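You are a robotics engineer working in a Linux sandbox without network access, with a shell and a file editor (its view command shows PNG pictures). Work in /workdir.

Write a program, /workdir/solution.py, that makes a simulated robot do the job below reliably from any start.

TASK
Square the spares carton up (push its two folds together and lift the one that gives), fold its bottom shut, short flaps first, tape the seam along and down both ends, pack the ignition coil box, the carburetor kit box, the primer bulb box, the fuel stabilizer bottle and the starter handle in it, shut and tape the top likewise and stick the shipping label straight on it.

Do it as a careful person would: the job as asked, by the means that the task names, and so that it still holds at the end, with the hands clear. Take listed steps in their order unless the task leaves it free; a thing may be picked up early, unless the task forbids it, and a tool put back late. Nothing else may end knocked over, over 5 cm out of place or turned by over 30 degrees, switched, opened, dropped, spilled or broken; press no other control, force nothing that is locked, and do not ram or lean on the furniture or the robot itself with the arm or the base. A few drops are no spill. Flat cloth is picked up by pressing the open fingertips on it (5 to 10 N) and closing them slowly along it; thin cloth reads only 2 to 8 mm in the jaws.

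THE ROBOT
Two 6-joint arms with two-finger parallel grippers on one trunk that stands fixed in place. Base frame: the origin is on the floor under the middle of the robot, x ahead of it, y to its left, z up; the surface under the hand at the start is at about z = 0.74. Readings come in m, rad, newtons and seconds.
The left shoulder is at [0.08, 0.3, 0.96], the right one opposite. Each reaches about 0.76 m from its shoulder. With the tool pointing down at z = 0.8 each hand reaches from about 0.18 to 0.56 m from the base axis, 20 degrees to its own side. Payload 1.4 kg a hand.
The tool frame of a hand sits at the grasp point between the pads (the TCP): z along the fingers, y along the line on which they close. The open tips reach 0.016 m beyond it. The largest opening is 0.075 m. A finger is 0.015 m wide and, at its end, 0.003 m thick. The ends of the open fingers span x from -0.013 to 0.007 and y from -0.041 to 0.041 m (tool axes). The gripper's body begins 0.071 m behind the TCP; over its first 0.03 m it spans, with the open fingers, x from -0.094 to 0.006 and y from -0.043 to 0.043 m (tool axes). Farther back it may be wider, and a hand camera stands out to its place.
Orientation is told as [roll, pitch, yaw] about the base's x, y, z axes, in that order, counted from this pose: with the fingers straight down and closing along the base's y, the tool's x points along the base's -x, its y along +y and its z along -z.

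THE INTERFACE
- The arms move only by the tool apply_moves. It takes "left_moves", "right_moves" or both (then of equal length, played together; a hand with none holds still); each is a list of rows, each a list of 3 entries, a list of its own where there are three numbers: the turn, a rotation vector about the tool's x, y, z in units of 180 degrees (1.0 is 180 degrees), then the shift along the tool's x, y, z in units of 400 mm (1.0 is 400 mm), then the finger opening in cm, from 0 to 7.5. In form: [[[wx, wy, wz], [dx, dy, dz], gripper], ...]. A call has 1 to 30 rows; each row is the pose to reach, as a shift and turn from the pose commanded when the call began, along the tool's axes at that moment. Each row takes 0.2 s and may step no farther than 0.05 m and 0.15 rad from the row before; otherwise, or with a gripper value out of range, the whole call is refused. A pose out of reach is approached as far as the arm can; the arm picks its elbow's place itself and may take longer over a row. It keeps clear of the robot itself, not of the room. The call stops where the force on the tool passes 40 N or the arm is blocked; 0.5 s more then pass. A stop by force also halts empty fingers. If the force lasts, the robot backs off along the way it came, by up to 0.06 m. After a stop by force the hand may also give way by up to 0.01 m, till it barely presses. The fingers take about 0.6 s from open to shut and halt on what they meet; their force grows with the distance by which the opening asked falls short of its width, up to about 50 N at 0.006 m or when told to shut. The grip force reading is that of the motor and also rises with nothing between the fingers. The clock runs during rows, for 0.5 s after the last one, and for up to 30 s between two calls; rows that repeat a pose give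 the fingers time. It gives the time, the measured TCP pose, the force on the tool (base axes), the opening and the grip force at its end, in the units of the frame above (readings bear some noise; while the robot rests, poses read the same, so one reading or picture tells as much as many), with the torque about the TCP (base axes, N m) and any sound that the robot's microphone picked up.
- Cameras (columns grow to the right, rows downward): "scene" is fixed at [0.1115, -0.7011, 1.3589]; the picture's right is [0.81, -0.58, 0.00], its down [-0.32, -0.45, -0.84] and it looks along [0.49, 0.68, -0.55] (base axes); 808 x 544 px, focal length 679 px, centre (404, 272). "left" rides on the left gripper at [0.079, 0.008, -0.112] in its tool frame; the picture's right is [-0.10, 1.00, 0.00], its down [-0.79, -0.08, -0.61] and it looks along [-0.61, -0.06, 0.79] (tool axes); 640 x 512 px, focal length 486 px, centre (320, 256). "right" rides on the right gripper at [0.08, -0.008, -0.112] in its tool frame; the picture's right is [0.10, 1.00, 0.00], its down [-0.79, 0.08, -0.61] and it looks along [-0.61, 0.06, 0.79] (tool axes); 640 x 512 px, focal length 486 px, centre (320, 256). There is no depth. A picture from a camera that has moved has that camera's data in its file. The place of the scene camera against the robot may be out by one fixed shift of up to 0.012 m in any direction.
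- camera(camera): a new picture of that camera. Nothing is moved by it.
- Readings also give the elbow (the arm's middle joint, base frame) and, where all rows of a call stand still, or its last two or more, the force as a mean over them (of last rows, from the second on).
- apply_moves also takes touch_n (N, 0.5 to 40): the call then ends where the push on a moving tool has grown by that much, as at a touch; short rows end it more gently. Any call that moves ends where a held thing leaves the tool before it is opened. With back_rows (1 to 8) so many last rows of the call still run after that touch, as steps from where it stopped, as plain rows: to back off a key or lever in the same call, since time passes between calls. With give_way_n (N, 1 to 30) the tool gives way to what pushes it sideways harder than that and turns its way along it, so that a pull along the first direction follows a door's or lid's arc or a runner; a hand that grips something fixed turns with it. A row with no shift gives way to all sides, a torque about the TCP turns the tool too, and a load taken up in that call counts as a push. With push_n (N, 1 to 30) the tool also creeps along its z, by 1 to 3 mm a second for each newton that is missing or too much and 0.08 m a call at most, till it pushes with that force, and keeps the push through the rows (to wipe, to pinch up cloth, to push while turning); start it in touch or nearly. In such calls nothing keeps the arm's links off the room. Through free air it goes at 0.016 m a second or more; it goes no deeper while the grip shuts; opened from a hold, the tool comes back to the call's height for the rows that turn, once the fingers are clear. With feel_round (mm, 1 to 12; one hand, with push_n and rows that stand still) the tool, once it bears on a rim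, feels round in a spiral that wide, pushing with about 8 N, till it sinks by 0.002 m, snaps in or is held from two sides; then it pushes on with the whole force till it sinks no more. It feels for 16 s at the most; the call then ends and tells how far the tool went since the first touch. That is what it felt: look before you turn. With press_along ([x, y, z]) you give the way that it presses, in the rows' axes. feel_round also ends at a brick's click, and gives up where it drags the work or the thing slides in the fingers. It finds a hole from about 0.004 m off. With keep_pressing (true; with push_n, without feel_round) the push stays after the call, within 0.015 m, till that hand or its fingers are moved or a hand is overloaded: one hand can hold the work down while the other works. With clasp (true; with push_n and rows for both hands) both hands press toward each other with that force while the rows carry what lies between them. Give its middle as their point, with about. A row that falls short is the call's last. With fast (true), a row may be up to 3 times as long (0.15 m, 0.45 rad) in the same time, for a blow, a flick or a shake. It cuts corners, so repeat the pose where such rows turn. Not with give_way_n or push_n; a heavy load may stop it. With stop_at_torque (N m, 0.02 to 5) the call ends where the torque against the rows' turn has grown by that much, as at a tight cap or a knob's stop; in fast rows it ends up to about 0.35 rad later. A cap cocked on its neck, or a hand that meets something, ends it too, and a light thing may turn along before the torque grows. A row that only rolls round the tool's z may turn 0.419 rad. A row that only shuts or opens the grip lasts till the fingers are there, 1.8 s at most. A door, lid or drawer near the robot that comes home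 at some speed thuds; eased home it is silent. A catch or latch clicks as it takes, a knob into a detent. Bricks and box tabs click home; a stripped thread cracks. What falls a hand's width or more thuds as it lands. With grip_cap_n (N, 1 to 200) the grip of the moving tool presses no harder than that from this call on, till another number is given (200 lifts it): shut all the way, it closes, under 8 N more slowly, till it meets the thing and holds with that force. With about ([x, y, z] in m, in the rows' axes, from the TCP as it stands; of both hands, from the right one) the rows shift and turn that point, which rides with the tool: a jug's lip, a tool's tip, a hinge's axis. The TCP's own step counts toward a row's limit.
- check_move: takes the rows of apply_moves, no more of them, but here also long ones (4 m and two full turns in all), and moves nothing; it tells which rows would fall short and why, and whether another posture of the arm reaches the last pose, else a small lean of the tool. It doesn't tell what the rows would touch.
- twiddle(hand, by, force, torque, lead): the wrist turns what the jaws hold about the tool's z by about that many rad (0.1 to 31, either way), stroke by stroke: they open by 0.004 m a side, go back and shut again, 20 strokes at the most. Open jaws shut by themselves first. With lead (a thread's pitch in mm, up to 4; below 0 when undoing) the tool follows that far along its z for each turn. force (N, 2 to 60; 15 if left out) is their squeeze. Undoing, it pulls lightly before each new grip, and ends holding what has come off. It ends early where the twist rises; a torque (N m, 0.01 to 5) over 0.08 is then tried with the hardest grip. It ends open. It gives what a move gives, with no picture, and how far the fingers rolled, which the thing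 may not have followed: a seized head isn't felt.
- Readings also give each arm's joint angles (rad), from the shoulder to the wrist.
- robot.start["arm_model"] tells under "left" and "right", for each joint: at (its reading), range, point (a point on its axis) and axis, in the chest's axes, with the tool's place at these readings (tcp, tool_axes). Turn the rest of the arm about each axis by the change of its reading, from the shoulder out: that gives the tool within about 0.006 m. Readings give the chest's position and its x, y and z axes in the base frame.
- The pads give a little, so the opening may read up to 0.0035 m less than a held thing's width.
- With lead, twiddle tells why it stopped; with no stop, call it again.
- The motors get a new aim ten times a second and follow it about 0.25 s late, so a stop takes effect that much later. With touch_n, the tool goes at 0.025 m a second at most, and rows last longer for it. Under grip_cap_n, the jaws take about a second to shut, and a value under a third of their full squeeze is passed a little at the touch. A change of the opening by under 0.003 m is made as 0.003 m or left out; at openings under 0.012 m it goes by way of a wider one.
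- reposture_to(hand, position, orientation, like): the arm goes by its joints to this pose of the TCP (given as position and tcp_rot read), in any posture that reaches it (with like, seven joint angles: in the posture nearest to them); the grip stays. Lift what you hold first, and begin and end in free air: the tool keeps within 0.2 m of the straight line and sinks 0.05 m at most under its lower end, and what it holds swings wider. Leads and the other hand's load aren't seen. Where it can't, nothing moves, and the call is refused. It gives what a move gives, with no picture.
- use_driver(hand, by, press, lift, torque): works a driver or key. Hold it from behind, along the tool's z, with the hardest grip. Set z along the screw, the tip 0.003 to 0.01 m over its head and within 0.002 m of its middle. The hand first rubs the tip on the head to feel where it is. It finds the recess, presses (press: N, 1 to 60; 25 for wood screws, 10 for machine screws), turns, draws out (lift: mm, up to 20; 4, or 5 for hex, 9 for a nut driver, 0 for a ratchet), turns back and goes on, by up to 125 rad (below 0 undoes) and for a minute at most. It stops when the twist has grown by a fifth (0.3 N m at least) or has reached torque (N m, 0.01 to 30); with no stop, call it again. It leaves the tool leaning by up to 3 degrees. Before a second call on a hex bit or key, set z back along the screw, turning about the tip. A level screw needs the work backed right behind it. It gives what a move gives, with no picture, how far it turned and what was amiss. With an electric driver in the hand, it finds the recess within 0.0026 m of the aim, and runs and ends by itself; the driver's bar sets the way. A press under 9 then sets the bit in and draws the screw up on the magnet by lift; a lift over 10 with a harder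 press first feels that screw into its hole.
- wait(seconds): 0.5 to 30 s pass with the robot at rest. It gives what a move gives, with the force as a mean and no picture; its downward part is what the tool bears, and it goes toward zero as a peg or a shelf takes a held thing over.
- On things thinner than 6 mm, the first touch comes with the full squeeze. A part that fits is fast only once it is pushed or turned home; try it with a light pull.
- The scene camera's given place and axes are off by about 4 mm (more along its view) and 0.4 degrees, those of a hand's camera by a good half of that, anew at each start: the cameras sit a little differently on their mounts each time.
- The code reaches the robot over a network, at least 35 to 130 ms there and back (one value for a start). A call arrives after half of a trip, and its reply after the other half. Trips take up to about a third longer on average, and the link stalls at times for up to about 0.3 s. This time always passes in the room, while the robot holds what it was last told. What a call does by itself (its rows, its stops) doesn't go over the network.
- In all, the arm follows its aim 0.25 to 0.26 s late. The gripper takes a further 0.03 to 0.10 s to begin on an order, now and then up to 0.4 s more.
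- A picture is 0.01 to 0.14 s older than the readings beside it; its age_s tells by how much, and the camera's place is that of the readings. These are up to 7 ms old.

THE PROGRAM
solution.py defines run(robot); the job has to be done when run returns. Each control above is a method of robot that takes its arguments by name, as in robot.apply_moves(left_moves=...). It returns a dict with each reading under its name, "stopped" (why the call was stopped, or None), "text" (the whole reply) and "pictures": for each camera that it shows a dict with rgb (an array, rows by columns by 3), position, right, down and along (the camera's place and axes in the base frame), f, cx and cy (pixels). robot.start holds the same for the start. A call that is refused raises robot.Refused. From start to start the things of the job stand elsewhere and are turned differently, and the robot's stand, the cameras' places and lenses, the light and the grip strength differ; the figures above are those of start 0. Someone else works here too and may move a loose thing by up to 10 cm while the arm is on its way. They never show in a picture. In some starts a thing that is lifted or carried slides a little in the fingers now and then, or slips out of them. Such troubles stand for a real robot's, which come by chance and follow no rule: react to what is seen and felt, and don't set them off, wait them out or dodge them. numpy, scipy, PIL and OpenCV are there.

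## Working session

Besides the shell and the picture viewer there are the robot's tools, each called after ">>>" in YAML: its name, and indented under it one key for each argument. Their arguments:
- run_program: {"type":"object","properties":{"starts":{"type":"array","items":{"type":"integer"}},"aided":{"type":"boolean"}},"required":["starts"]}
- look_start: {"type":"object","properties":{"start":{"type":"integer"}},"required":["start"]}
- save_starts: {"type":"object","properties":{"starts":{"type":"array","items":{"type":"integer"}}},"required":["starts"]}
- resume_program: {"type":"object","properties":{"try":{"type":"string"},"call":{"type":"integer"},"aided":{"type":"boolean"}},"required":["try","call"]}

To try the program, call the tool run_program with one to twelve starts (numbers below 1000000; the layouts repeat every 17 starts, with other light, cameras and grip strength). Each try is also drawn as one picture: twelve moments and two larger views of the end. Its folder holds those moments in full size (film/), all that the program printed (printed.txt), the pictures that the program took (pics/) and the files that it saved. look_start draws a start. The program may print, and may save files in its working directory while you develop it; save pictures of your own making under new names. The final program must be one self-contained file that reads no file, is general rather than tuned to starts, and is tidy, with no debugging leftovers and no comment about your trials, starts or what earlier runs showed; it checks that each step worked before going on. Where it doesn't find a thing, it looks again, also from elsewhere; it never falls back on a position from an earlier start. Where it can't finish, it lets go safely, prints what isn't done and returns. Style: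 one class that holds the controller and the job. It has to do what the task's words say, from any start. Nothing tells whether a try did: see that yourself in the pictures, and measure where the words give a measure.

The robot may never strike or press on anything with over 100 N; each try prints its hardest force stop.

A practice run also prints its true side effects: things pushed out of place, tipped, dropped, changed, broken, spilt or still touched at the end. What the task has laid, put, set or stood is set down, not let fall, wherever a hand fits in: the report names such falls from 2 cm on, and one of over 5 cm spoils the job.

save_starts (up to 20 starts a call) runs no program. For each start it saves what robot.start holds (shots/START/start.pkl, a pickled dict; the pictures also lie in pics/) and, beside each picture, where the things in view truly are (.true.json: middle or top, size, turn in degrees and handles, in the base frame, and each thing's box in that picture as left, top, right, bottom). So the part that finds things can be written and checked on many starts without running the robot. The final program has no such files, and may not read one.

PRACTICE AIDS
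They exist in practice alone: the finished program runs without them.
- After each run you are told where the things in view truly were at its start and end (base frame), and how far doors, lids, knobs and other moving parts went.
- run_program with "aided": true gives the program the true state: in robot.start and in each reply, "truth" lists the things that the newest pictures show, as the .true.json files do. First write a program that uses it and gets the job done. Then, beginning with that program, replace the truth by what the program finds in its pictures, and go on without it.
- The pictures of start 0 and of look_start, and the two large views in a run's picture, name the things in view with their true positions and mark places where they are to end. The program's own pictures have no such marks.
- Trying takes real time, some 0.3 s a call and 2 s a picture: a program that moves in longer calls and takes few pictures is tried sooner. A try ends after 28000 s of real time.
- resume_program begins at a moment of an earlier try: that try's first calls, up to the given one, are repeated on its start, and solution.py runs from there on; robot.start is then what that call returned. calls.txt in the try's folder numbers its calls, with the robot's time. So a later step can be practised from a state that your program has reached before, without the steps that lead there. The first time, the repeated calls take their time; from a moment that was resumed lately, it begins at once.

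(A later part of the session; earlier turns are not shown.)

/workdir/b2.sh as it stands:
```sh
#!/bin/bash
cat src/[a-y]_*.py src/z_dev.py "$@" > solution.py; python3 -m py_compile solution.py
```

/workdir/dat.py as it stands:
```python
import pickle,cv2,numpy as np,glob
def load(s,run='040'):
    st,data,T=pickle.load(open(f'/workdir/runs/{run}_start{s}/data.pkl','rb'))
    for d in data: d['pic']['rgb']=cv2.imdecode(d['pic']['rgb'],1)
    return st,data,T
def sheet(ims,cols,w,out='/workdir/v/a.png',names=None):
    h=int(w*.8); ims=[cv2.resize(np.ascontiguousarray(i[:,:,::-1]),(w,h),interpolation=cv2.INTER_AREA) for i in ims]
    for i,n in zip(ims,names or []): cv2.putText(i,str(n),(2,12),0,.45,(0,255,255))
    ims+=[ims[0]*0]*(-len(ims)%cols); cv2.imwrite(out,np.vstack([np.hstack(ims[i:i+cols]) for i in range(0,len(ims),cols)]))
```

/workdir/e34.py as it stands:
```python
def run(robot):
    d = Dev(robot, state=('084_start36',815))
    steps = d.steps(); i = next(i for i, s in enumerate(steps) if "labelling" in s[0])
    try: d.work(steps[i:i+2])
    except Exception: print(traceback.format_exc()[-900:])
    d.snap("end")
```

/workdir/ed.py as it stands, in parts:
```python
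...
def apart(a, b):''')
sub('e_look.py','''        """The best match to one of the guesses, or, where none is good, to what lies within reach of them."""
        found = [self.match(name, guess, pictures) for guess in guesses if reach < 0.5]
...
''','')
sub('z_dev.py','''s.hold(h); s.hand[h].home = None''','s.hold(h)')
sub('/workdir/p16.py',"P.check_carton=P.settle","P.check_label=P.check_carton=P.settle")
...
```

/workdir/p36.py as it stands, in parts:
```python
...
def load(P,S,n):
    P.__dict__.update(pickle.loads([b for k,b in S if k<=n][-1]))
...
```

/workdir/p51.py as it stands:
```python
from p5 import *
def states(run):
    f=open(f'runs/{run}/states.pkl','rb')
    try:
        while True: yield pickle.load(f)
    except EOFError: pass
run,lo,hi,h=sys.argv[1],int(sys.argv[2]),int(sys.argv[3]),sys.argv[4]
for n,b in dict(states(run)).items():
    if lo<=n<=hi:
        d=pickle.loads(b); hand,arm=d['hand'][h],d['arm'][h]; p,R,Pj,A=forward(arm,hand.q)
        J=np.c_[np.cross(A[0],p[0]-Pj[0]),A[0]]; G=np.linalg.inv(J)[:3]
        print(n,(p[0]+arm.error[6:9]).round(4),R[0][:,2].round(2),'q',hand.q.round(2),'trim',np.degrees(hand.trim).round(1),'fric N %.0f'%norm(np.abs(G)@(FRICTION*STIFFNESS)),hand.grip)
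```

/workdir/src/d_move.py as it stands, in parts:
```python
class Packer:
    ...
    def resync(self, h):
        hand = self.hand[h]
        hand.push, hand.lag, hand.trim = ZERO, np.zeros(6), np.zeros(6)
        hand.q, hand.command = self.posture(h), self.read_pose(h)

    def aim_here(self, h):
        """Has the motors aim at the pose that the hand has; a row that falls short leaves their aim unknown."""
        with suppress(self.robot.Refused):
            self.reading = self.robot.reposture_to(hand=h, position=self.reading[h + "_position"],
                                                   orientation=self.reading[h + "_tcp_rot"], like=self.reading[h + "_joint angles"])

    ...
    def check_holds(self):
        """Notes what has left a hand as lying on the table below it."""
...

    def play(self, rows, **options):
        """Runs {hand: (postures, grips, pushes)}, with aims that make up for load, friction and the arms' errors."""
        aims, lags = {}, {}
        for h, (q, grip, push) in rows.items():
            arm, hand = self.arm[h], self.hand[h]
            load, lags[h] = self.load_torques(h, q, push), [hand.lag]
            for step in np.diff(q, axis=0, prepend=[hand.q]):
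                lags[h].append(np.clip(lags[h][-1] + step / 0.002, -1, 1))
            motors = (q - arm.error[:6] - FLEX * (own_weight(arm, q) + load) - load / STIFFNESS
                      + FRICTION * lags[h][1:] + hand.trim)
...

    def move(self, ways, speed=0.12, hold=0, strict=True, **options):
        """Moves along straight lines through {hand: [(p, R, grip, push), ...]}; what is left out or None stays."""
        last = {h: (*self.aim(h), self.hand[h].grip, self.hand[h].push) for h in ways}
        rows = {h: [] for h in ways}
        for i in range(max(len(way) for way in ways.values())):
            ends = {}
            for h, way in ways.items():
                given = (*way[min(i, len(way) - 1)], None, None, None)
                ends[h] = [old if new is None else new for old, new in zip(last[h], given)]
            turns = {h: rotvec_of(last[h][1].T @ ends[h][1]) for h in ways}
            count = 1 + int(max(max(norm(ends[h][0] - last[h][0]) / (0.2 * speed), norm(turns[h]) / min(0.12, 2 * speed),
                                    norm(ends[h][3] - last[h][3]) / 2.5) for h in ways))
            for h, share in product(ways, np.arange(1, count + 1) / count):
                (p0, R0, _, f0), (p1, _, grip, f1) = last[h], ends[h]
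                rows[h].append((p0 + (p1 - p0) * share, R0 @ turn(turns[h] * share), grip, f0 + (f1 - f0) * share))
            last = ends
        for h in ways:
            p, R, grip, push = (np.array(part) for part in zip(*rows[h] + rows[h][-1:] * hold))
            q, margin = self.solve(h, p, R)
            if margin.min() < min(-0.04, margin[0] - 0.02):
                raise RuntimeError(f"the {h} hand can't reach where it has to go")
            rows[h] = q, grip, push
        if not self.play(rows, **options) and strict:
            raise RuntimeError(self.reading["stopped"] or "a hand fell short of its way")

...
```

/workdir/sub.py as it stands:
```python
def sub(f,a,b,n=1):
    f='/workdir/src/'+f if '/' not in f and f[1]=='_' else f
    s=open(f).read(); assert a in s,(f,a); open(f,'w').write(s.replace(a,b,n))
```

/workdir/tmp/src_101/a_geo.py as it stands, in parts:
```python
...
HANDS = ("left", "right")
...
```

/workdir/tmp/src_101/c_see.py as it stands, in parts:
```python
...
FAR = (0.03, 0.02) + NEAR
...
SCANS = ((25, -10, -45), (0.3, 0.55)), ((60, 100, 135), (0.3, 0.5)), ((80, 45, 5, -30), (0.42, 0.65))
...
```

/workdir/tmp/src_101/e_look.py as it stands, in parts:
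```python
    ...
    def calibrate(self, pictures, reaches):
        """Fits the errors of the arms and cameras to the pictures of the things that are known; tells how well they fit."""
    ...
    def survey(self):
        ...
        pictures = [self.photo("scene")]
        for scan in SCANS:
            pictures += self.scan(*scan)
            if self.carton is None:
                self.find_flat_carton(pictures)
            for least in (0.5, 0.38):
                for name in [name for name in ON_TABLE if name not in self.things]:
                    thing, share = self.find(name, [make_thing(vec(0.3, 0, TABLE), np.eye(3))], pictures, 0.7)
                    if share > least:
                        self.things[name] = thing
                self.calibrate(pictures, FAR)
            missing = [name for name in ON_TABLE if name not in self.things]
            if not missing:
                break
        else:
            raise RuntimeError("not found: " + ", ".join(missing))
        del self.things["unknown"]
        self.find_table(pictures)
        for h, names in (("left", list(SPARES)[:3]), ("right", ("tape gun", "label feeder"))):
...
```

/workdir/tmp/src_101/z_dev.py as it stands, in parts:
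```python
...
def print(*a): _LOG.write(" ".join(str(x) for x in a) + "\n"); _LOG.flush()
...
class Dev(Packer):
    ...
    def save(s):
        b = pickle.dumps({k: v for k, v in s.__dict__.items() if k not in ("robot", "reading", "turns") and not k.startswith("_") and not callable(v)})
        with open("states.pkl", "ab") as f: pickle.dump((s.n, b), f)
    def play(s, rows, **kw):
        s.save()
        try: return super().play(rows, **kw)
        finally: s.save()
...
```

```bash
cd /workdir; python3 p51.py 101_start100 70 266 right | awk '{ if ($0 !~ /trim \[0. 0. 0. 0. 0. 0.\]/) print }' | sed 's/\] \[.*\] q /] q /; s/fric N.*//' | awk '{k=$0; sub(/.*trim/,"",k); if(k!=p)print; p=k}'; grep -n "TEXT\|STOP" runs/101_start100/log.txt | cut -c1-250 | head
```

```text
75 [0.36   0.0728 0.7817] q [ 0.9   0.98  1.16  0.83  1.54 -0.16] trim [-0.6  0.3  0.  -0.2  0.1  0. ] 
76 [0.36   0.0728 0.7817] q [ 0.9   0.98  1.16  0.83  1.54 -0.16] trim [-0.7  0.4  0.  -0.2  0.2  0. ] 
86 [ 0.1519 -0.6005  0.8222] q [-1.28  0.34  2.07  0.56  1.57 -0.01] trim [ 0.3  0.6 -0.1 -0.7 -0.4  0. ] 
87 [ 0.1519 -0.6005  0.8222] q [-1.28  0.34  2.07  0.56  1.57 -0.01] trim [ 0.5  1.  -0.2 -1.2 -0.7  0. ] 
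88 [ 0.1519 -0.6005  0.8222] q [-1.28  0.34  2.07  0.56  1.57 -0.01] trim [ 0.6  0.8 -0.3 -0.3 -0.3  0. ] 
90 [ 0.1519 -0.6005  0.7822] q [-1.28  0.44  2.13  0.4   1.57 -0.01] trim [ 0.6  0.6  0.2 -0.3 -0.1  0. ] 
91 [ 0.1519 -0.6005  0.7822] q [-1.28  0.44  2.13  0.4   1.57 -0.01] trim [0.7 0.8 0.4 0.2 0.2 0. ] 
92 [ 0.1519 -0.6005  0.7822] q [-1.28  0.44  2.13  0.4   1.57 -0.01] trim [0.7 0.9 0.4 0.9 0.2 0. ] 
103 [ 0.3729 -0.0452  0.7817] q [0.58 0.72 1.67 0.76 1.57 1.41] trim [-0.3  0.4 -0.4  0.2  0.  -0.4] 
113 [ 0.0377 -0.6191  0.821 ] q [-1.65  0.51  1.84  0.79  1.57 -0.01] trim [ 0.2  1.7  0.5 -2.   0.1 -0.2] 
114 [ 0.0377 -0.6191  0.821 ] q [-1.65  0.51  1.84  0.79  1.57 -0.01] trim [ 0.5  3.1  0.9 -3.7  0.3 -0.4] 
125 [ 0.3758 -0.0485  0.8177] q [0.57 0.65 1.62 0.87 1.57 1.4 ] trim [ 0.4 -1.4 -2.2  3.3 -0.7  0.4] 
126 [ 0.3758 -0.0485  0.8177] q [0.57 0.65 1.62 0.87 1.57 1.4 ] trim [ 0.6 -2.6 -2.2  3.3 -1.4  0.7] 
127 [ 0.3758 -0.0485  0.8177] q [0.57 0.65 1.62 0.87 1.57 1.4 ] trim [ 0.6 -3.1 -2.2  3.1 -1.7  1. ] 
129 [ 0.3758 -0.0485  0.7777] q [0.57 0.73 1.67 0.75 1.57 1.4 ] trim [ 0.6 -1.6 -2.3  3.3 -1.7  1. ] 
146 [ 0.3753 -0.0455  0.784 ] q [ 0.79  0.7   1.68  0.76  1.57 -1.51] trim [-0.2 -2.  -2.1  3.3 -0.7  0.1] 
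147 [ 0.3753 -0.0455  0.784 ] q [ 0.79  0.7   1.68  0.76  1.57 -1.51] trim [-0.2 -3.8 -3.1  4.  -0.9  0.1] 
148 [ 0.3753 -0.0455  0.784 ] q [ 0.79  0.7   1.68  0.76  1.57 -1.51] trim [-0.2 -3.4 -3.2  4.  -0.9  0.1] 
150 [ 0.3753 -0.0455  0.76  ] q [ 0.79  0.75  1.7   0.69  1.57 -1.51] trim [-0.2 -1.7 -2.5  3.5 -0.9  0.1] 
159 [ 0.0395 -0.5933  0.821 ] q [-1.65  0.42  1.97  0.75  1.57 -0.01] trim [-0.9 -0.9  0.5  6.6  4.  -0.3] 
160 [ 0.0395 -0.5933  0.821 ] q [-1.65  0.42  1.97  0.75  1.57 -0.01] trim [-0.9 -0.7  0.9 11.9  5.2 -0.5] 
161 [ 0.0395 -0.5933  0.821 ] q [-1.65  0.42  1.97  0.75  1.57 -0.01] trim [-0.7 -0.3  1.4 15.7  5.  -0.1] 
174 [0.4941 0.0305 0.7837] q [ 0.64  0.83  1.58  0.04  1.49 -0.09] trim [-0.2 -2.1 -1.5  3.1 -0.4  0.9] 
175 [0.4941 0.0305 0.7837] q [ 0.64  0.83  1.58  0.04  1.49 -0.09] trim [-0.4 -3.7 -2.7  4.  -0.6  1.6] 
177 [0.4941 0.0305 0.7597] q [ 0.64  0.88  1.59 -0.03  1.49 -0.09] trim [-0.4 -1.9 -2.7  2.9 -0.6  1.8] 
185 [ 0.2512 -0.6464  0.8233] q [-1.23  0.39  2.09  0.22  1.01 -0.86] trim [ 0.4 -1.1 -0.4  2.9 -0.2  0.8] 
186 [ 0.2512 -0.6464  0.8233] q [-1.23  0.39  2.09  0.22  1.01 -0.86] trim [ 0.7 -2.1 -0.9  3.6 -0.2  1.4] 
187 [ 0.2512 -0.6464  0.8233] q [-1.23  0.39  2.09  0.22  1.01 -0.86] trim [ 0.8 -2.7 -1.3  3.6  0.   1.8] 
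189 [ 0.2512 -0.6464  0.7833] q [-1.23  0.5   2.13  0.07  1.01 -0.86] trim [ 0.9 -1.  -0.5  2.7  0.2  1.6] 
200 [ 0.4731 -0.1707  0.7942] q [ 0.33  0.85  1.36  0.86  1.54 -0.38] trim [ 0.4 -1.2 -2.   2.8 -1.   0.1] 
201 [ 0.4731 -0.1707  0.7942] q [ 0.33  0.85  1.36  0.86  1.54 -0.38] trim [ 0.6 -2.3 -3.4  3.7 -1.9  0.2] 
202 [ 0.4731 -0.1707  0.7942] q [ 0.33  0.85  1.36  0.86  1.54 -0.38] trim [ 0.6 -2.8 -3.3  3.9 -2.   0.5] 
204 [ 0.4731 -0.1707  0.7702] q [ 0.33  0.89  1.38  0.79  1.54 -0.38] trim [ 0.7 -1.2 -1.9  2.8 -1.7  0.9] 
213 [-0.089  -0.6197  0.8324] q [-2.01  0.52  1.75  0.78  1.57 -0.01] trim [ 0.1 -1.6 -1.2  2.5  0.3  0. ] 
214 [-0.089  -0.6197  0.8324] q [-2.01  0.52  1.75  0.78  1.57 -0.01] trim [ 0.1 -1.7 -1.8  2.3  0.3  0. ] 
215 [-0.089  -0.6197  0.8324] q [-2.01  0.52  1.75  0.78  1.57 -0.01] trim [ 0.1 -1.5 -2.1  2.2  0.3  0.2] 
217 [-0.089  -0.6197  0.7924] q [-2.01  0.6   1.81  0.65  1.57 -0.01] trim [ 0.3 -1.  -0.4  2.4  0.3  0.4] 
229 [ 0.5725 -0.0534  0.7749] q [ 0.42  1.06  1.07  0.52  1.37 -0.36] trim [ 0.4 -1.1 -1.9  2.6 -0.9  0.8] 
230 [ 0.5725 -0.0534  0.7749] q [ 0.42  1.06  1.07  0.52  1.37 -0.36] trim [ 0.6 -2.1 -3.6  3.8 -1.1  1.4] 
231 [ 0.5725 -0.0534  0.7749] q [ 0.42  1.06  1.07  0.52  1.37 -0.36] trim [ 0.7 -2.9 -3.9  4.  -1.1  1.8] 
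233 [ 0.5725 -0.0534  0.7509] q [ 0.42  1.11  1.09  0.46  1.37 -0.36] trim [ 0.7 -0.6 -2.8  3.2 -0.9  1.8] 
241 [ 0.1832 -0.7029  0.815 ] q [-1.28  0.46  1.99  0.17  1.57 -0.01] trim [ 0.3 -1.  -0.4  3.3 -0.3  0.6] 
242 [ 0.1832 -0.7029  0.815 ] q [-1.28  0.46  1.99  0.17  1.57 -0.01] trim [ 0.5 -1.8 -0.9  3.7 -0.4  0.3] 
243 [ 0.1832 -0.7029  0.815 ] q [-1.28  0.46  1.99  0.17  1.57 -0.01] trim [ 0.5 -1.8 -1.4  3.8 -0.2  0.1] 
245 [ 0.1832 -0.7029  0.775 ] q [-1.28  0.56  2.03  0.02  1.57 -0.01] trim [ 0.5 -1.1 -0.2  2.9 -0.2 -0.1] 
258 [ 0.2092 -0.3871  0.7748] q [-0.36  0.34  2.43  0.72  1.49 -1.46] trim [ 0.5 -2.6 -0.4  3.  -1.7  0.3] 
259 [ 0.2092 -0.3871  0.7748] q [-0.36  0.34  2.43  0.72  1.49 -1.46] trim [ 0.7 -4.4 -0.8  4.8 -2.1  0.7] 
260 [ 0.2092 -0.3871  0.7748] q [-0.36  0.34  2.43  0.72  1.49 -1.46] trim [ 0.6 -4.2 -1.3  4.9 -1.8  1. ] 
41:  STOP 117 ['stopped in row 2 (right hand): the force on the tool passed its limit at 40 N (the readings are from after the stop); the commanded pose is now the measured one']
```

```bash
cd /workdir; sed -n 215,382p src/d_move.py
```

```text
        if other is not None:
            there, sizes = other[0][0], other[1]
            square = (centres ** 2).sum(-1)[..., None] - 2 * centres @ there.T + (there ** 2).sum(-1)
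            gap = np.minimum(gap, (np.sqrt(np.maximum(square, 0)) - sizes).min(-1) - 0.008)
        hand = centres[:, :-ARM_BALLS]
        columns = np.hypot(hand[..., 0] - COLUMN[0], np.abs(hand[..., 1]) - COLUMN[1]) - 0.075
        gap[:, :-ARM_BALLS] = np.minimum(gap[:, :-ARM_BALLS], columns + np.maximum(hand[..., 2] - 1.05, 0))
        return gap - radii

    def ease(self, h, p, R, grip, boxes, touched=(), other=None):
        """Rates tool poses: 1 and more is at ease, under 0 is out of reach or in the way of something.

        The fingertips may touch the boxes named so, and the rest of the hand needs less room the nearer it is to them."""
        q, margin = self.solve(h, p, R)
        rating = (margin - 0.02) / 0.12
        for chunk in np.array_split(np.flatnonzero(rating > 0), 1 + (rating > 0).sum() // 200):
            if len(chunk):
                balls = self.balls(h, q[chunk], grip)
                away = norm(balls[0][0][:, None] - balls[0][0][:4]).min(1)
                need = np.minimum(0.002 + 0.2 * away, 0.015)
                room = np.minimum(self.gaps(balls, boxes, other) / np.maximum(need, 0.006),
                                  np.where(away > 0, (self.gaps(balls, touched) + 0.001) / need, 9))
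                rating[chunk] = np.minimum(rating[chunk], room.min(1))
        return rating

    def best(self, h, stages, costs, grip=0):
        """The best candidate and its worth. A stage: the candidates' poses, the boxes to avoid and to touch, other balls."""
        rating, costs = np.full(len(costs), 1.3), costs + 0.15 * min(self.failures, 4) * self.random.random(len(costs))
        for p, R, *_ in stages:
            rating = np.minimum(rating, (self.solve(h, p, R)[1] - 0.02) / 0.12)
        order = np.argsort(costs - rating)
        order = order[rating[order] > 0]
        found, worth = None, -np.inf
        for first in range(0, len(order), 150):
            keep = order[first:first + 150]
            for p, R, *around in stages:
                keep = keep[(rating[keep] > 0) & (rating[keep] - costs[keep] > worth)]
                if len(keep):
                    rating[keep] = np.minimum(rating[keep], self.ease(h, p[keep], R[keep], grip, *around))
            for k in keep[rating[keep] > 0]:
                if rating[k] - costs[k] > worth:
                    found, worth = k, rating[k] - costs[k]
        return found, worth

    def share(self, options, stages_of):
        """The best of several options {hand: its part in a job}, with each hand's candidate, and its worth."""
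        found, worth = None, -np.inf
        for option in options:
            alone = {h: self.best(h, *stages_of(option, h)) for h in option}
            first = min(option, key=lambda h: alone[h][1])
            picks, least = {first: alone[first][0]}, alone[first][1]
            if least > worth and OTHER[first] in option:
                k, (stages, costs) = picks[first], stages_of(option, OTHER[first])
                others = [self.balls(first, self.solve(first, p[k], R[k])[0], 0) for p, R, *_ in stages_of(option, first)[0]]
                picks[OTHER[first]], second = self.best(OTHER[first], [(*s, other) for s, other in zip(stages, others)], costs)
                least = min(least, second)
            if least > worth:
                found, worth = (option, picks), least
        return found, worth

    def route(self, h, goal, grip, without=()):
        """Postures that lead to the goal posture clear of everything, or None. What the hand holds is carried low."""
        arm, start, boxes, other = self.arm[h], self.hand[h].q, self.obstacles(*without), self.balls(OTHER[h])
        grip = max(grip, self.hand[h].grip)
        ends = self.balls(h, np.array([start, goal]), grip)
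        end_gaps = self.gaps(ends, boxes, other)

        def line(a, b):
            return np.linspace(a, b, int(np.abs(b - a).max() / 0.04) + 2)[1:]

        def margins(q):
            return inverse(arm, *forward(arm, q)[:2])[1]

        def clear(q, room=0.022):
            balls = self.balls(h, q, grip)
            need = np.min([gap - 0.002 + 0.15 * norm(balls[0] - at) for at, gap in zip(ends[0], end_gaps)], 0)
            return (self.gaps(balls, boxes, other) > np.minimum(need, room)).all(1) & (margins(q) > min(0.08, least) - 0.01)

        def backed_off(q):
            p, R = self.pose_at(h, q)
            shifts = [d * way for d in (0.04, 0.08, 0.12, 0.16) for way in (UP, -R[:, 2], unit(UP - R[:, 2]))]
            near, margin = self.solve(h, p + np.array(shifts), np.array([R] * len(shifts)))
            return [q, *near[margin > 0.02]]

        def stations(count):
            """Postures with room to spare round the straight way, half of them not far over the table."""
            shares = np.clip(self.random.uniform(-0.3, 1.3, (2 * count, 1)), 0, 1)
            q = start + (goal - start) * shares + self.random.normal(0, 0.55 * self.random.random((2 * count, 1)), (2 * count, 6))
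            p, R, _, _ = forward(arm, q[count:])
            q[count:] = inverse(arm, np.c_[p[:, :2], self.random.uniform(0.85, 1.15, count)], R)[0]
            q = np.clip(q, arm.range[:, 0] + 0.05, arm.range[:, 1] - 0.05)
            return [posture for part in np.array_split(q, count // 100) for posture in part[clear(part, 0.035)]]

        def search(nodes):
            lengths = (np.abs(nodes[:, None] - nodes) * vec(2, 2, 1.5, 1, 1, 0.8)).max(2)
            high = 5 * np.maximum(forward(arm, nodes)[0][:, 2] - 0.95, 0) * bool(self.hand[h].load)
            linked = lengths <= np.sort(lengths)[:, :30].max(1, keepdims=True)
            costs, tried = csr_matrix((linked | linked.T) * (lengths + 0.1) * (1 + high + high[:, None])), set()
            for _ in range(400):
                onward, way = dijkstra(costs, indices=1, return_predecessors=True)[1], [0]
                while way[-1] not in (1, -9999):
                    way.append(onward[way[-1]])
                if way[-1] != 1:
                    return None
                for a, b in set(zip(way, way[1:])) - tried:
                    tried.add((a, b))
                    if not clear(line(nodes[a], nodes[b])).all():
                        costs[a, b] = costs[b, a] = np.inf
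                        way = []
                if way:
                    return np.concatenate([line(nodes[a], nodes[b]) for a, b in zip(way, way[1:])])
            return None

        least = margins(np.array([start, goal])).min()
        if clear(line(start, goal)).all():
            return line(start, goal)
        for count in (300, 700):
            way = search(np.array([start, goal, *backed_off(start)[1:], *backed_off(goal)[1:], *stations(count)]))
            if way is not None:
                return way
        return None

    def travel(self, h, p, R, grip=None, without=()):
        """Takes a hand to a pose through free air."""
        hand = self.hand[h]
        grip = hand.grip if grip is None else grip
        goal, margin = self.solve(h, p, R)
        for _ in range(3 if margin[0] > -0.02 else 0):
            way = self.route(h, goal[0], grip, without)
            if way is None:
                self.back_off(h)
                continue
            way = np.r_[[hand.q], way]
            places, axes, _, _ = forward(self.arm[h], way)
            steps = np.max([norm(np.diff(places, axis=0)) / 0.045, np.abs(np.diff(way, axis=0)).max(1) / 0.14,
                            norm(rotvec_of(axes[:-1].transpose(0, 2, 1) @ axes[1:])) / 0.135], 0)
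            run = np.r_[0, np.cumsum(steps + 1e-9)]
            at = np.r_[np.linspace(0, max(run[-1] - 0.4, 0), int(run[-1]) + 2)[1:], run[-1]]
            q = np.stack([np.interp(at, run, joint) for joint in way.T], 1)
            hand.trim = np.zeros(6)
            if self.play({h: (q, [grip] * len(q), np.zeros((len(q), 3)))}):
                return
        raise RuntimeError(f"the {h} hand found no free way")

    def reach(self, ways):
        """Takes the hands to the beginnings of their ways on the carton, in whichever order works."""
        for first in sorted(ways, key=lambda h: norm(self.aim(OTHER[h])[0] - ways[h][0][0]), reverse=True):
            if len(ways) > 1 and self.route(first, self.solve(first, *ways[first][0][:2])[0][0], ways[first][0][2]) is not None:
                break
        else:
            self.park(OTHER[first])
        for h in sorted(ways, key=lambda h: h != first):
            self.travel(h, *ways[h][0][:3])
        self.check_carton()

    def back_off(self, h):
        """Takes a hand's push off, and the hand a little way back from what it touches."""
        (p, R), ways = self.pose(h), unit(np.delete(CUBE, 13, 0))
        worth = ways @ unit(UP - R[:, 2] - unit(self.hand[h].push))
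        for distance in (0.01, 0.02, 0.04):
            q, margin = self.solve(h, p + distance * ways, np.array([R] * len(ways)))
            gaps = self.gaps(self.balls(h, q), self.obstacles(), self.balls(OTHER[h])).min(1)
            worth = worth + 40 * np.minimum(gaps, 0.015) + 20 * np.minimum(margin, 0)
        self.move({h: [(p, R, None, ZERO), (p + 0.04 * ways[worth.argmax()],)]}, speed=0.05, strict=False)

    def park(self, h):
        out = 35 * SIDE[h]
        self.travel(h, COLUMN * vec(1, SIDE[h], 1) + 0.25 * level(out) + 1.05 * UP, about(UP, out) @ about(Y, -25) @ DOWN)
```

```bash
cd /workdir; sed -n 115,120p runs/101_start100/calls.txt | cut -c1-300; cat > p52.py <<'E'
from p5 import *
import re
def states(run):
    f=open(f'runs/{run}/states.pkl','rb')
    try:
        while True: yield pickle.load(f)
    except EOFError: pass
for d in sorted(sum((glob.glob(f'runs/{r}_*') for r in sys.argv[1:]),[])):
    log=open(d+'/log.txt').read(); stops=[(int(m[1]),m[2]) for m in re.finditer(r"STOP (\d+) \['(stopped.{0,70})",log)]
    if not stops: continue
    T={h:[] for h in HANDS}
    for n,b in dict(states(d[5:])).items():
        s=pickle.loads(b)
        for h in HANDS:
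            t=np.degrees(np.abs(s['hand'][h].trim[:3])).max()
            if t>0 and (not T[h] or T[h][-1][1]!=t): T[h].append((n,t))
    edges=[0]+[n for n,_ in stops]+[9999]
    print(d[5:],[(n,t[15:55]) for n,t in stops][:3])
    for h in HANDS:
        print('    ',h,[ '%.1f(%d)'%(np.median(v),len(v)) if (v:=[t for n,t in T[h] if a<n<=b]) else '-' for a,b in zip(edges,edges[1:])])
E
python3 p52.py 089 094 100 101 2>&1 | cut -c1-230
```

```text
115 245.6 s apply_moves
116 246.8 s apply_moves
117 247.7 s apply_moves
118 247.8 s camera
119 248.6 s apply_moves
120 250.2 s apply_moves
089_start43 [(411, '30 (left hand): the arm was blocked (han'), (520, '25 (left hand): the arm was blocked (han')]
     left ['0.7(15)', '2.5(26)', '1.3(31)']
     right ['0.6(19)', '-', '-']
089_start47 [(886, '1 (right hand): the force on the tool pa')]
     left ['0.6(64)', '-']
     right ['0.7(55)', '1.9(3)']
089_start50 [(268, '4 (right hand): the held thing left the '), (483, '6 (left hand): the held thing left the t')]
     left ['1.2(1)', '0.6(12)', '0.8(35)']
     right ['0.8(4)', '0.5(12)', '0.5(14)']
089_start56 [(164, '7 (left hand): the force on the tool pas')]
     left ['0.7(13)', '0.6(43)']
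     right ['0.6(5)', '0.6(34)']
094_start52 [(84, '2 (left hand): the force on the tool pas')]
     left ['2.7(3)', '1.2(62)']
     right ['-', '0.5(23)']
094_start59 [(600, '1 (left hand): the force on the tool pas')]
     left ['0.7(48)', '2.7(13)']
     right ['0.6(24)', '0.5(15)']
094_start60 [(485, '7 (left hand): the arm was blocked; the '), (500, '7 (left hand): the arm was blocked; the ')]
     left ['0.7(24)', '0.3(1)', '0.7(17)']
     right ['0.6(16)', '-', '0.7(17)']
094_start62 [(158, '5 (left hand): the force on the tool pas'), (179, '6 (left hand): the force on the tool pas')]
     left ['0.7(17)', '-', '0.7(148)']
     right ['0.8(5)', '0.9(3)', '0.7(17)']
094_start64 [(592, '1 (left hand): the force on the tool pas')]
     left ['0.7(34)', '2.3(5)']
     right ['0.6(26)', '0.6(10)']
094_start65 [(144, '7 (left hand): the force on the tool pas'), (320, '4 (right hand): the held thing left the ')]
     left ['0.8(9)', '0.6(4)', '-']
     right ['0.9(3)', '0.9(5)', '0.5(5)']
100_start67 [(752, '4 (right hand): the held thing left the ')]
     left ['0.7(54)', '-']
     right ['0.7(19)', '0.6(12)']
100_start71 [(646, '1 (left hand): the force on the tool pas'), (1003, '12 (left hand): the force on the tool pa')]
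     left ['0.8(68)', '1.7(9)', '-']
     right ['0.5(13)', '0.4(8)', '0.4(2)']
100_start72 [(578, '7 (left hand): the arm was blocked (hand'), (595, '7 (left hand): the arm was blocked (hand'), (612, '7 (left hand): the arm was blocked (hand')]
     left ['0.7(40)', '0.9(3)', '0.8(3)', '0.9(2)', '0.4(3)', '0.6(2)', '-']
     right ['0.5(15)', '-', '-', '-', '-', '-', '-']
100_start77 [(459, '7 (left hand): the arm was blocked (hand')]
     left ['0.8(16)', '1.0(7)']
     right ['0.7(26)', '-']
101_start100 [(117, '2 (right hand): the force on the tool pa')]
     left ['-', '0.7(50)']
     right ['0.8(11)', '2.7(122)']
101_start81 [(736, '3 (right hand): the force on the tool pa')]
     left ['0.4(17)', '-']
     right ['0.6(25)', '0.2(1)']
101_start95 [(115, '6 (left hand): the held thing left the t'), (139, '4 (left hand): the held thing left the t'), (551, '4 (left hand): the held thing left the t')]
     left ['0.4(10)', '1.0(4)', '0.5(23)', '0.7(38)', '1.6(3)']
     right ['-', '-', '0.7(25)', '-', '1.0(19)']
```

```bash
cd /workdir; grep -n "self.play(\|\"stopped\"\|aim_here\|resync" src/*.py | grep -v z_dev | cut -c1-190; cat src/j_run.py; grep -n -B6 -A6 "STOP 736" runs/101_start81/log.txt | cut -c1-220
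```

```text
src/d_move.py:20:            self.resync(h)
src/d_move.py:67:    def resync(self, h):
src/d_move.py:72:    def aim_here(self, h):
src/d_move.py:142:            reset = [h for h in HANDS if self.reading["stopped"] or f"{h} hand out of reach" in self.reading["text"]]
src/d_move.py:144:                self.resync(h)
src/d_move.py:145:                if not self.reading["stopped"]:
src/d_move.py:146:                    self.aim_here(h)
src/d_move.py:174:        if not self.play(rows, **options) and strict:
src/d_move.py:175:            raise RuntimeError(self.reading["stopped"] or "a hand fell short of its way")
src/d_move.py:187:            if not rows or not self.play(rows):
src/d_move.py:355:            if self.play({h: (q, [grip] * len(q), np.zeros((len(q), 3)))}):

    # ------------------------------------------------------------ the whole job

    def open_top(self):
        self.stand(TOP, self.across)
        self.splay(TOP, SHORT, -80)

    def let_go(self):
        """Takes the hands off what they touch, and sets down what they hold where it came from."""
        self.move({h: [(*self.pose(h), None, ZERO)] for h in HANDS}, speed=0.05, strict=False)
        for h in HANDS:
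            self.back_off(h)
        for h, hand in self.hand.items():
            if hand.load in WARES:
                self.put(h, self.homes[hand.load])

    def recover(self):
        """Lets go, and looks at the carton and for what has fallen. What fell over the carton and isn't beside it lies in it."""
        self.let_go()
        if self.across:
            self.see_carton()
        if self.astray:
            name, h = self.astray
            try:
                self.see(name, h)
            except RuntimeError:
                if name in SPARES and not self.packed(name):
                    raise
            if name in SPARES:
                self.homes.pop(name, None)
            self.astray = None

    def attempt(self, step, *args):
        """Does a step; after a failure it lets go, looks and tries again. Tells whether the step was done."""
        for self.failures in range(7):
            try:
                if self.failures:
                    self.recover()
                step(*args)
                return True
            except (RuntimeError, self.robot.Refused) as trouble:
                print("Trouble:", trouble)
                self.note()  #D
        return False

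    def begin(self):
        self.survey()
        self.choose_places()

    def steps(self):
        def shut(end, name):
            return [(f"folding the {name}'s short flaps", self.shut_short, end),
                    (f"folding the {name}'s long flaps", self.shut_long, end), (f"taping the {name}", self.tape, end)]

        return [("finding the things", self.begin), ("squaring the carton up", self.square_up), *shut(BOTTOM, "bottom"),
                ("standing the carton upright", self.open_top), *[(f"packing the {name}", self.pack, name) for name in SPARES],
                *shut(TOP, "top"), ("labelling the carton", self.label), ("checking the label", self.check_label),
                ("putting the tape gun back", self.return_gun)]

    def work(self, steps):
        while steps and self.attempt(*steps[0][1:]):
            self.mark(steps[0][0])  #D
            steps = steps[1:]
        if steps:
            self.attempt(self.let_go)
            print("Not done:", ", ".join(step[0] for step in steps))
        for h in HANDS:
            self.attempt(self.park, h)
381-   carry [0.39 0.  ] -100 [-0.  0.  1.] 0.73
382-   find carton #726 -0 -8 -0 mm -1.8 deg sk 88/88 0.90 261 | 10 3 -0 mm 62.3 deg sk 86/88 0.23 272
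383-   approach label f -5 -6 mm -0.4 deg -> -5 -8 mm -0.1 deg dz -2 0.94 139 []
384-== at label #735 at [0.392 0.005 0.79 ] x -100.4 z [ 0. -0.  1.] skew 88 bot [? ? ? ?] top [90 90 90 90]
385-  #735 t=1208.6 l pt [0.272 0.448 1.035] e [-0.3 -0.7 -1.9] deg [-0.4  0.3  0.3] F [0.7, 0.1, -0.5] w 0.0 30.1
386-  #735 t=1208.6 r pt [ 0.418 -0.295  0.812] e [-0.4  0.4 -0.8] deg [-0.1  0.   0.1] F [-1.3, 0.5, 0.5] w 0.03 0.1
387:  STOP 736 ['stopped in row 3 (right hand): the force on the tool passed its limit at 40 N (the readings are from after the stop); the commanded pose is now the measured one']
388-   label grip 0.0002 59.3 44.8
389-== pinched #738 at [0.392 0.005 0.79 ] x -100.4 z [ 0. -0.  1.] skew 88 bot [? ? ? ?] top [90 90 90 90]
390-  #738 t=1209.9 l pt [0.273 0.448 1.034] e [-0.  0. -0.] deg [0. 0. 0.] F [-0.6, -0.3, 0.1] w 0.0 29.9
391-  #738 t=1209.9 r pt [ 0.433 -0.295  0.831] e [ 0.  0. -0.] deg [0. 0. 0.] F [-3.8, -2.0, 4.5] w 0.0002 59.3
392-== peeled #741 at [0.392 0.005 0.79 ] x -100.4 z [ 0. -0.  1.] skew 88 bot [? ? ? ?] top [90 90 90 90]
393-  #741 t=1212.6 l pt [0.273 0.448 1.034] e [-0.  0. -0.] deg [0. 0. 0.] F [0.3, -0.6, -0.5] w 0.0 29.7
```

```bash
cd /workdir; cat src/i_pack.py
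```

```text
    # ------------------------------------------------------------ packing

    def plan_stowing(self, name):
        axes, slot = about(UP, heading(seam(self.carton, 90)[1])), SPARES[name].slot
        goal = make_thing(self.carton.origin - (HEIGHT / 2 - 1.5 * CARD) * UP + axes @ slot, axes)
        return self.plan_move(name, goal, HEIGHT + 0.03 - slot[2], np.sign(slot[1]) * vec(0, 5, 10, 14, 17))

    def packed(self, name):
        return box_distance(self.things[name].origin, [(self.carton.origin, self.carton.axes, vec(LENGTH, WIDTH, 1) / 2)])[0] < 0

    def pack(self, name):
        for tries in range(5):
            if self.packed(name):
                return
            self.stand(TOP, self.across)
            plan = self.things[name].axes[2, 2] > 0.5 and self.doubts[name] < 2 and self.plan_stowing(name)
            if plan and (plan.worth > 0.3 or tries):
                self.transfer(name, plan)
                self.trace("packed", plan.hand)  #D
                self.see_carton()
            else:
                self.bring(name, self.work_zone()[:1] + disc(self.across.origin, 0.15, 1))
        raise RuntimeError(f"the {name} can't be put into the carton")

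    # ------------------------------------------------------------ the label

    @staticmethod
    def label_spot(carton, pinch):
        """Where the label is to lie: lengthwise on one of the flaps, with its y away from the end that is pinched."""
        top, along = seam(carton, 70)
        return make_thing(top + pinch.flap * LABEL_ASIDE * np.cross(along, UP), about(UP, heading(along) - 90))

    def label_pose(self, carton, pinch, angle, rise=0.0, back=0.0):
        """The tool pose in which the label's free end lies on its spot and the label rises from there at this angle."""
        span = 0.99 * (LABEL[1] - pinch.depth)
        place = vec(pinch.aside, LABEL[1] / 2 - span * cos(angle), span * sin(angle) + rise) - back * level(heading(pinch.axes[:, 2]))
        return gripping(self.label_spot(carton, pinch), (place - pinch.axes @ TIP, pinch.axes))

    def plan_label(self, name, bearing):
        """How the right hand pinches the label, by its end or else by a corner, so that it can also lay it on the carton
        when that has this bearing. The fingers meet the label tilted; it then lies in their plane, which slopes as it is laid."""
        thing, feeder, carton = self.things[name], self.things["label feeder"], standing(self.carton, origin=self.across.origin)
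        carton = shifted(carton, (0, 0, wrap(bearing - heading(carton.axes[:, 0]), 180)))
        depth, least = (0.022, 14) if name == "label" else (0.014, 28)
        skew, tilt, flip, slope = np.array(list(product((0, 45, -45, 60, -60, 75, -75), range(least, 50, 7), (0, 180), (12, 20, 28, 35)))).T
        G, flat = (about(UP, skew) @ about(X, -90 - angle) @ about(UP, flip) for angle in (tilt, 0))
        peel = np.where(skew[:, None] == 0, PEEL, CORNER_PEEL)
        pinches = [SimpleNamespace(aside=0.026 * np.sign(a), depth=depth, flap=1 if a > 0 else -1, slope=b, axes=about(X, -b) @ R, peel=c)
                   for a, b, c, R in zip(skew, slope, peel, flat)]
        g, back = LABEL_END + np.outer([pinch.aside for pinch in pinches], X) + depth * Y - G @ TIP, -flat[:, :, 2]
        boxes = self.obstacles("carton", "label feeder", "label", *SPARES) + moved(SHAPES["label feeder"][:1], feeder.origin, feeder.axes)
        stages = [(thing.origin + (g + shift) @ thing.axes.T, thing.axes @ G, boxes + panels(carton)) for shift in (ZERO, 0.04 * back, peel)]
        stages += [(*map(np.array, zip(*[self.label_pose(shifted(carton, (0, 0, twist)), pinch, *stage) for pinch in pinches])),
                    boxes, panels(carton)) for stage, twist in product(LAYING, (-4, 4))]
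        k, worth = self.best("right", stages, (tilt - least + abs(slope - 28)) / 25 + abs(skew) / 40 + (80 - bearing) / 100, 0)
        print("   label plan", bearing, k is not None and (skew[k], tilt[k], flip[k], slope[k]), round(worth, 2))  #D
        return SimpleNamespace(worth=worth, place=carton, way=k is not None and (g[k], G[k], back[k], pinches[k]))

    def see_label(self):
        """Looks whether the label juts from the feeder or has dropped against its front, and tells which of the two to go by."""
        feeder, pictures = self.things["label feeder"], [self.photo("scene")]
        edge = vec(*feeder.origin[:2], TABLE) + feeder.axes @ FEEDER_EDGE
        for facing in (-feeder.axes[:, 1], UP):
            pictures += self.view("right", edge, 0.3, facing=facing)
        guesses = [feeder]
        for lean in range(45, 86, 5):
            axes = feeder.axes @ about(X, lean) @ about(UP, 180)
            foot = edge + axes[:, 1] * FEEDER_EDGE[2] / sin(lean)
            guesses.append(make_thing(foot - axes @ (LABEL_END + LABEL[1] * Y), axes))
        self.things.pop("label", None)
        label, share = max((self.match("label", guess, pictures, spread=(0.015, 0.015, 8, 0.008)) for guess in guesses),
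                           key=lambda found: found[1])
        print("   label lies", label.origin + label.axes @ LABEL_BOX[0], label.axes[:, 2], round(share, 2), label.seen)  #D
        if share < 0.5:
            raise RuntimeError("the label is neither on the feeder nor against it")
        if label.axes[2, 2] > 0.9:
            return "label feeder"
        self.things["label"] = label
        return "label"

    def take_label(self, name, place, axes, back, pinch):
        """Pinches the label, coming along its plane, and draws it off the feeder."""
        self.nudge("right", grip=0, hold=6, grip_cap_n=200)
        self.empty_grip = self.reading["right_grasp_force"]
        self.approach("right", name, (place + (pinch.depth + 0.021) * back, axes), 3.0)
        thing = self.things[name]
        self.move({"right": [gripping(thing, (place + (pinch.depth + 0.011) * back, axes))]}, speed=0.04)
        self.settle("right")
        self.move({"right": [gripping(thing, (place, axes))]}, speed=0.04)
        self.trace("at label", "right")  #D
        self.nudge("right", grip=0, hold=5, strict=False, grip_cap_n=200)
        print("   label grip", self.reading["right_width"], self.reading["right_grasp_force"], self.empty_grip)  #D
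        self.trace("pinched", "right")  #D
        self.hold("right", "label")
        self.pinch = pinch
        self.things.pop("label", None)
        self.nudge("right", thing.axes @ pinch.peel, speed=0.05, strict=False)
        self.trace("peeled", "right")  #D
        hanging = np.array(list(product((-0.025 - pinch.aside, 0.025 - pinch.aside), (0.04, 0.07, 0.1), [0]))) @ about(X, pinch.slope + DROOP)
        self.hand["right"].held = np.c_[hanging @ pinch.axes + TIP, np.full(6, 0.015)]

    def see_pinch(self):
        """Looks from the left hand how far the label has turned between the fingers, so that it is laid straight all the same."""
        pinch, (p, R), sloped = self.pinch, self.pose("right"), about(X, -self.pinch.slope)

        def sheet(change):
            axes = R @ pinch.axes.T @ sloped @ about(UP, change[2]) @ about(X, -DROOP - change[3])
            return p + R @ TIP + axes @ vec(change[0] - pinch.aside, change[1] + LABEL[1] / 2 - pinch.depth, 0), axes, LABEL_BOX[2]

        middle, axes, _ = sheet(np.zeros(4))
        pictures = self.view("left", middle, 0.28, facing=axes[:, 2], held=False)
        change, share, seen = max((fit(lambda trial: [([sheet(trial)], "white")], vec(0, 0, twist, 0), vec(0.006, 0.006, 20, 5), pictures,
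                                       FAR, FURNITURE) for twist in (0, 18, -18)), key=lambda found: found[1])
        t = self.seen.get("shipping label"); print("   pinch seen", f"#{self.n}", change, round(share, 2), seen, round(heading(sheet(change)[1][:, 0]), 1), t and (t["yaw"], t["tilt"], (t["centre"] - sheet(change)[0]).round(3)))  #D
        for part in (1, 0.75, 0.5, 0.25) if share > 0.5 and seen > 30 and abs(change[2]) > 3 else ():
            turned = altered(pinch, axes=sloped @ about(UP, -part * change[2]) @ sloped.T @ pinch.axes)
            if all(self.solve("right", *self.label_pose(self.carton, turned, *stage))[1][0] > 0.02 for stage in LAYING):
                self.pinch = turned
                return

    def lay_label(self):
        """Lands the label's free end, lowers it taut, and lets go while the left hand holds it down."""
        def pose(*stage):
            return self.label_pose(self.carton, self.pinch, *stage)

        spot, boxes, steep = self.label_spot(self.carton, self.pinch), self.obstacles("carton"), self.pinch.slope + DROOP
        (across, along, _), spots = spot.axes.T, touching(spot.origin, UP, self.turns)
        self.travel("right", *pose(steep, 0.03))
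        self.see_pinch()
        low = arm_balls(self.arm["right"], self.solve("right", *pose(5))[0], hand_balls(-1, 0))
        k, _ = self.best("left", [(spots + x * along + z * UP, self.turns, boxes, panels(self.carton), other)
                                  for x, z, other in ((0.035, 0, low), (0.035, 0.03, low), (-0.05, 0, None))],
                         1 + self.turns[:, :, 2] @ unit(UP + 0.5 * along))
        if k is None:
            raise RuntimeError("the left hand can't press the label on")
        self.move({"right": [pose(steep, 0.03)]}, speed=0.06)
        self.check_carton()
        self.settle("right")
        self.trace("over spot", "right", "left")  #D
        self.move({"right": [pose(angle) for angle in np.linspace(steep, 5, 6)]}, speed=0.04)
        self.hold("right")
        self.travel("left", spots[k] + 0.035 * along + 0.03 * UP, self.turns[k], 0)
        self.move({"left": [(spots[k] + 0.035 * along,), (None, None, None, -6 * UP)]}, speed=0.05)
        self.nudge("right", grip=1.0, hold=2)
        self.move({"right": [pose(5, 0, 0.04), pose(5, 0.04, 0.04)]}, speed=0.04)
        self.park("right")
        way = [(None, None, None, ZERO), (self.aim("left")[0] + 0.008 * UP,)]
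        for i, x in enumerate(np.linspace(0.047, -0.047, 6)):
            for y in (0.025, 0, -0.025)[::1 - 2 * (i % 2)]:
                p = spots[k] + x * along + y * across
                way += [(p + gap * UP, None, None, -push * UP) for gap, push in (
                    (0.008, 0), (0, 2.4), (0, 4.8), (0, 4.8), (0, 2.4), (0.008, 0))]
        self.move({"left": way}, speed=0.14)
        self.nudge("left", 0.04 * UP)
        self.trace("labelled", "left")  #D

    def label(self):
        if not self.hand["right"].load:
            name = self.see_label() if self.failures else "label feeder"
            plan = self.good_enough((self.plan_label(name, bearing) for bearing in range(80, 19, -10)), 0.7)
            if not plan.way:
                raise RuntimeError("the label is out of reach")
            self.stand(TOP, plan.place)
            self.park("left")
            self.take_label(name, *plan.way)
        self.lay_label()

    def check_label(self):
        """Looks whether the label lies straight on the top."""
        self.see_carton()
        guess = self.label_spot(self.carton, self.pinch)
        pictures = [picture for h in HANDS for picture in self.view(h, guess.origin, 0.3, facing=UP)]
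        change, share, seen = fit(lambda trial: [(moved([(ZERO, *LABEL_BOX[1:])], **vars(shifted(guess, trial))), "white")],
                                  ZERO, POSE_SPREAD, pictures, FAR, FURNITURE)
        print("   label seen", change, round(share, 2), seen, self.T.get("shipping label", {}).get("yaw"))  #D
        if share < 0.5 or abs(change[2]) > 8:
            raise RuntimeError("the label doesn't lie straight on the carton")
```

```bash
cd /workdir; cat rs.sh; cat > q2.py <<'E'
from sub import sub
sub('d_move.py','''    def play(self, rows, **options):
        """Runs {hand: (postures, grips, pushes)}, with aims that make up for load, friction and the arms' errors."""''','''    def play(self, rows, strict=False, **options):
        """Runs {hand: (postures, grips, pushes)}, with aims that make up for load, friction and the arms' errors."""''')
sub('d_move.py','''            reset = [h for h in HANDS if self.reading["stopped"] or f"{h} hand out of reach" in self.reading["text"]]
            for h in reset:
                self.resync(h)
                if not self.reading["stopped"]:
                    self.aim_here(h)
            self.check_holds()
            if reset:
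''','''            stopped = self.reading["stopped"]
            reset = [h for h in HANDS if stopped or f"{h} hand out of reach" in self.reading["text"]]
            for h in reset:
                self.aim_here(h)
            self.check_holds()
            if reset and strict:
                raise RuntimeError(stopped or "a hand fell short of its way")
            if reset:
''')
sub('d_move.py','''    def move(self, ways, speed=0.12, hold=0, strict=True, **options):''','''    def move(self, ways, speed=0.12, hold=0, strict=True, **options):''')
sub('d_move.py','''        if not self.play(rows, **options) and strict:
            raise RuntimeError(self.reading["stopped"] or "a hand fell short of its way")
''','''        self.play(rows, strict, **options)
''')
sub('d_move.py','''        """Has the motors aim at the pose that the hand has; a row that falls short leaves their aim unknown."""
''','''        """Has the motors aim at the pose that the hand has; a call that is cut short leaves their aim unknown."""
        self.resync(h)
''')
sub('z_dev.py','''    def play(s, rows, **kw):
        s.save()
        try: return super().play(rows, **kw)''','''    def play(s, rows, *a, **kw):
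        s.save()
        try: return super().play(rows, *a, **kw)''')
sub('e_look.py','''                    if share > least:
                        self.things[name] = thing
                self.calibrate(pictures, FAR)''','''                    if share > (least if name == "leaflet" or scan == SCANS[-1] else 0.5):
                        self.things[name] = thing
                self.calibrate(pictures, FAR)''')
E
python3 q2.py; grep -n "self.move(" src/*.py | grep "if \|= self.move\|return self.move" | head
```

```text
#!/bin/bash
# rs.sh RUN CALL "first step words" N  -> solution.py continues N steps from there
cat > e34.py <<F
def run(robot):
    d = Dev(robot, state=('$1',$2))
    steps = d.steps(); i = next(i for i, s in enumerate(steps) if "$3" in s[0])
    try: $5; d.work(steps[i:i+$4])
    except Exception: print(traceback.format_exc()[-900:])
    d.snap("end")
F
sed -i 's/try: ; /try: /' e34.py; ./b2.sh e34.py
```

```bash
cd /workdir; ./rs.sh 101_start100 117 "squaring" 0 "[d.aim_here(h) for h in HANDS]; d.rep(); d.let_go(); d.rep()"; python3 -c "import ast;ast.parse(open('solution.py').read())"
```

```text
(no output)
```

>>> resume_program:
  try: "101_start100"
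  call: 117
  aided: true

```text
start 100: the program ran to its end; ended at 275 s after 19 calls; force stops 1, the hardest at 40 N; side effects: none; picture: runs/102_start100/film.png
truly, at the start (base frame, m): spares carton middle [0.301, -0.247, 0.742], turned -125.0 degrees; ignition coil box middle [0.477, -0.168, 0.758], turned 41.0 degrees; spares carton inside top [0.266, -0.223, 0.818], turned -125.0 degrees; carburetor kit box middle [0.6, -0.028, 0.752], turned 48.0 degrees; primer bulb box middle [0.513, 0.047, 0.756], turned 43.0 degrees; fuel stabilizer bottle middle [0.357, 0.067, 0.753], turned -119.0 degrees; starter handle middle [0.368, -0.039, 0.75], turned 42.0 degrees; shipping label middle [0.053, -0.526, 0.815], turned -157.0 degrees; spares carton back top flap middle [0.287, -0.42, 0.751], turned to 0.0 degrees (shut 90.0, open 0.0); spares carton back wall middle [0.216, -0.37, 0.751], turned to 178.0 degrees (shut 90.0, open 0.0); leaflet middle [0.486, -0.491, 0.873], turned -137.0 degrees; spares carton front top flap middle [0.372, -0.296, 0.742], turned to 0.0 degrees (shut 90.0, open 0.0); spares carton left top flap middle [0.386, -0.269, 0.748], turned to 0.0 degrees (shut 90.0, open 0.0); spares carton left wall middle [0.318, -0.222, 0.748], turned to 2.0 degrees (shut 90.0, open 0.0); spares carton back bottom flap middle [0.145, -0.321, 0.751], turned to 0.0 degrees (shut 90.0, open 0.0); spares carton front bottom flap middle [0.23, -0.198, 0.742], turned to 0.0 degrees (shut 90.0, open 0.0)
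truly, at the end (base frame, m): spares carton middle [0.301, -0.247, 0.742], turned -125.0 degrees; ignition coil box middle [0.477, -0.168, 0.758], turned 41.0 degrees; spares carton inside top [0.266, -0.223, 0.818], turned -125.0 degrees; carburetor kit box middle [0.6, -0.028, 0.752], turned 48.0 degrees; primer bulb box middle [0.513, 0.047, 0.756], turned 43.0 degrees; fuel stabilizer bottle middle [0.167, -0.613, 0.753], turned 113.0 degrees; starter handle middle [0.361, -0.04, 0.75], turned 43.0 degrees; shipping label middle [0.053, -0.526, 0.815], turned -157.0 degrees; spares carton back top flap middle [0.287, -0.42, 0.751], turned to 0.0 degrees (shut 90.0, open 0.0); spares carton back wall middle [0.216, -0.37, 0.751], turned to 178.0 degrees (shut 90.0, open 0.0); leaflet middle [0.486, -0.491, 0.873], turned -137.0 degrees; spares carton back bottom flap middle [0.145, -0.321, 0.751], turned to 0.0 degrees (shut 90.0, open 0.0); label feeder middle [0.063, -0.55, 0.777], turned -157.0 degrees; spares carton front top flap middle [0.372, -0.296, 0.742], turned to 0.0 degrees (shut 90.0, open 0.0); spares carton left top flap middle [0.386, -0.269, 0.748], turned to 0.0 degrees (shut 90.0, open 0.0); spares carton left wall middle [0.318, -0.222, 0.748], turned to 2.0 degrees (shut 90.0, open 0.0)
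truly, parts that move: spares carton back top flap turns from 90 (shut) to 0 (open) degrees: 0 at the start, 0 to 0 on the way, 0 at the end; spares carton back wall turns from 90 (shut) to 0 (open) degrees: 178 at the start, 178 to 178 on the way, 178 at the end; spares carton front top flap turns from 90 (shut) to 0 (open) degrees: 0 at the start, 0 to 0 on the way, 0 at the end; spares carton left top flap turns from 90 (shut) to 0 (open) degrees: 0 at the start, 0 to 0 on the way, 0 at the end; spares carton left wall turns from 90 (shut) to 0 (open) degrees: 2 at the start, 2 to 2 on the way, 2 at the end; spares carton back bottom flap turns from 90 (shut) to 0 (open) degrees: 0 at the start, 0 to 0 on the way, 0 at the end; spares carton front bottom flap turns from 90 (shut) to 0 (open) degrees: 0 at the start, 0 to 0 on the way, 0 at the end; spares carton left bottom flap turns from 90 (shut) to 0 (open) degrees: 0 at the start, 0 to 0 on the way, 0 at the end
```

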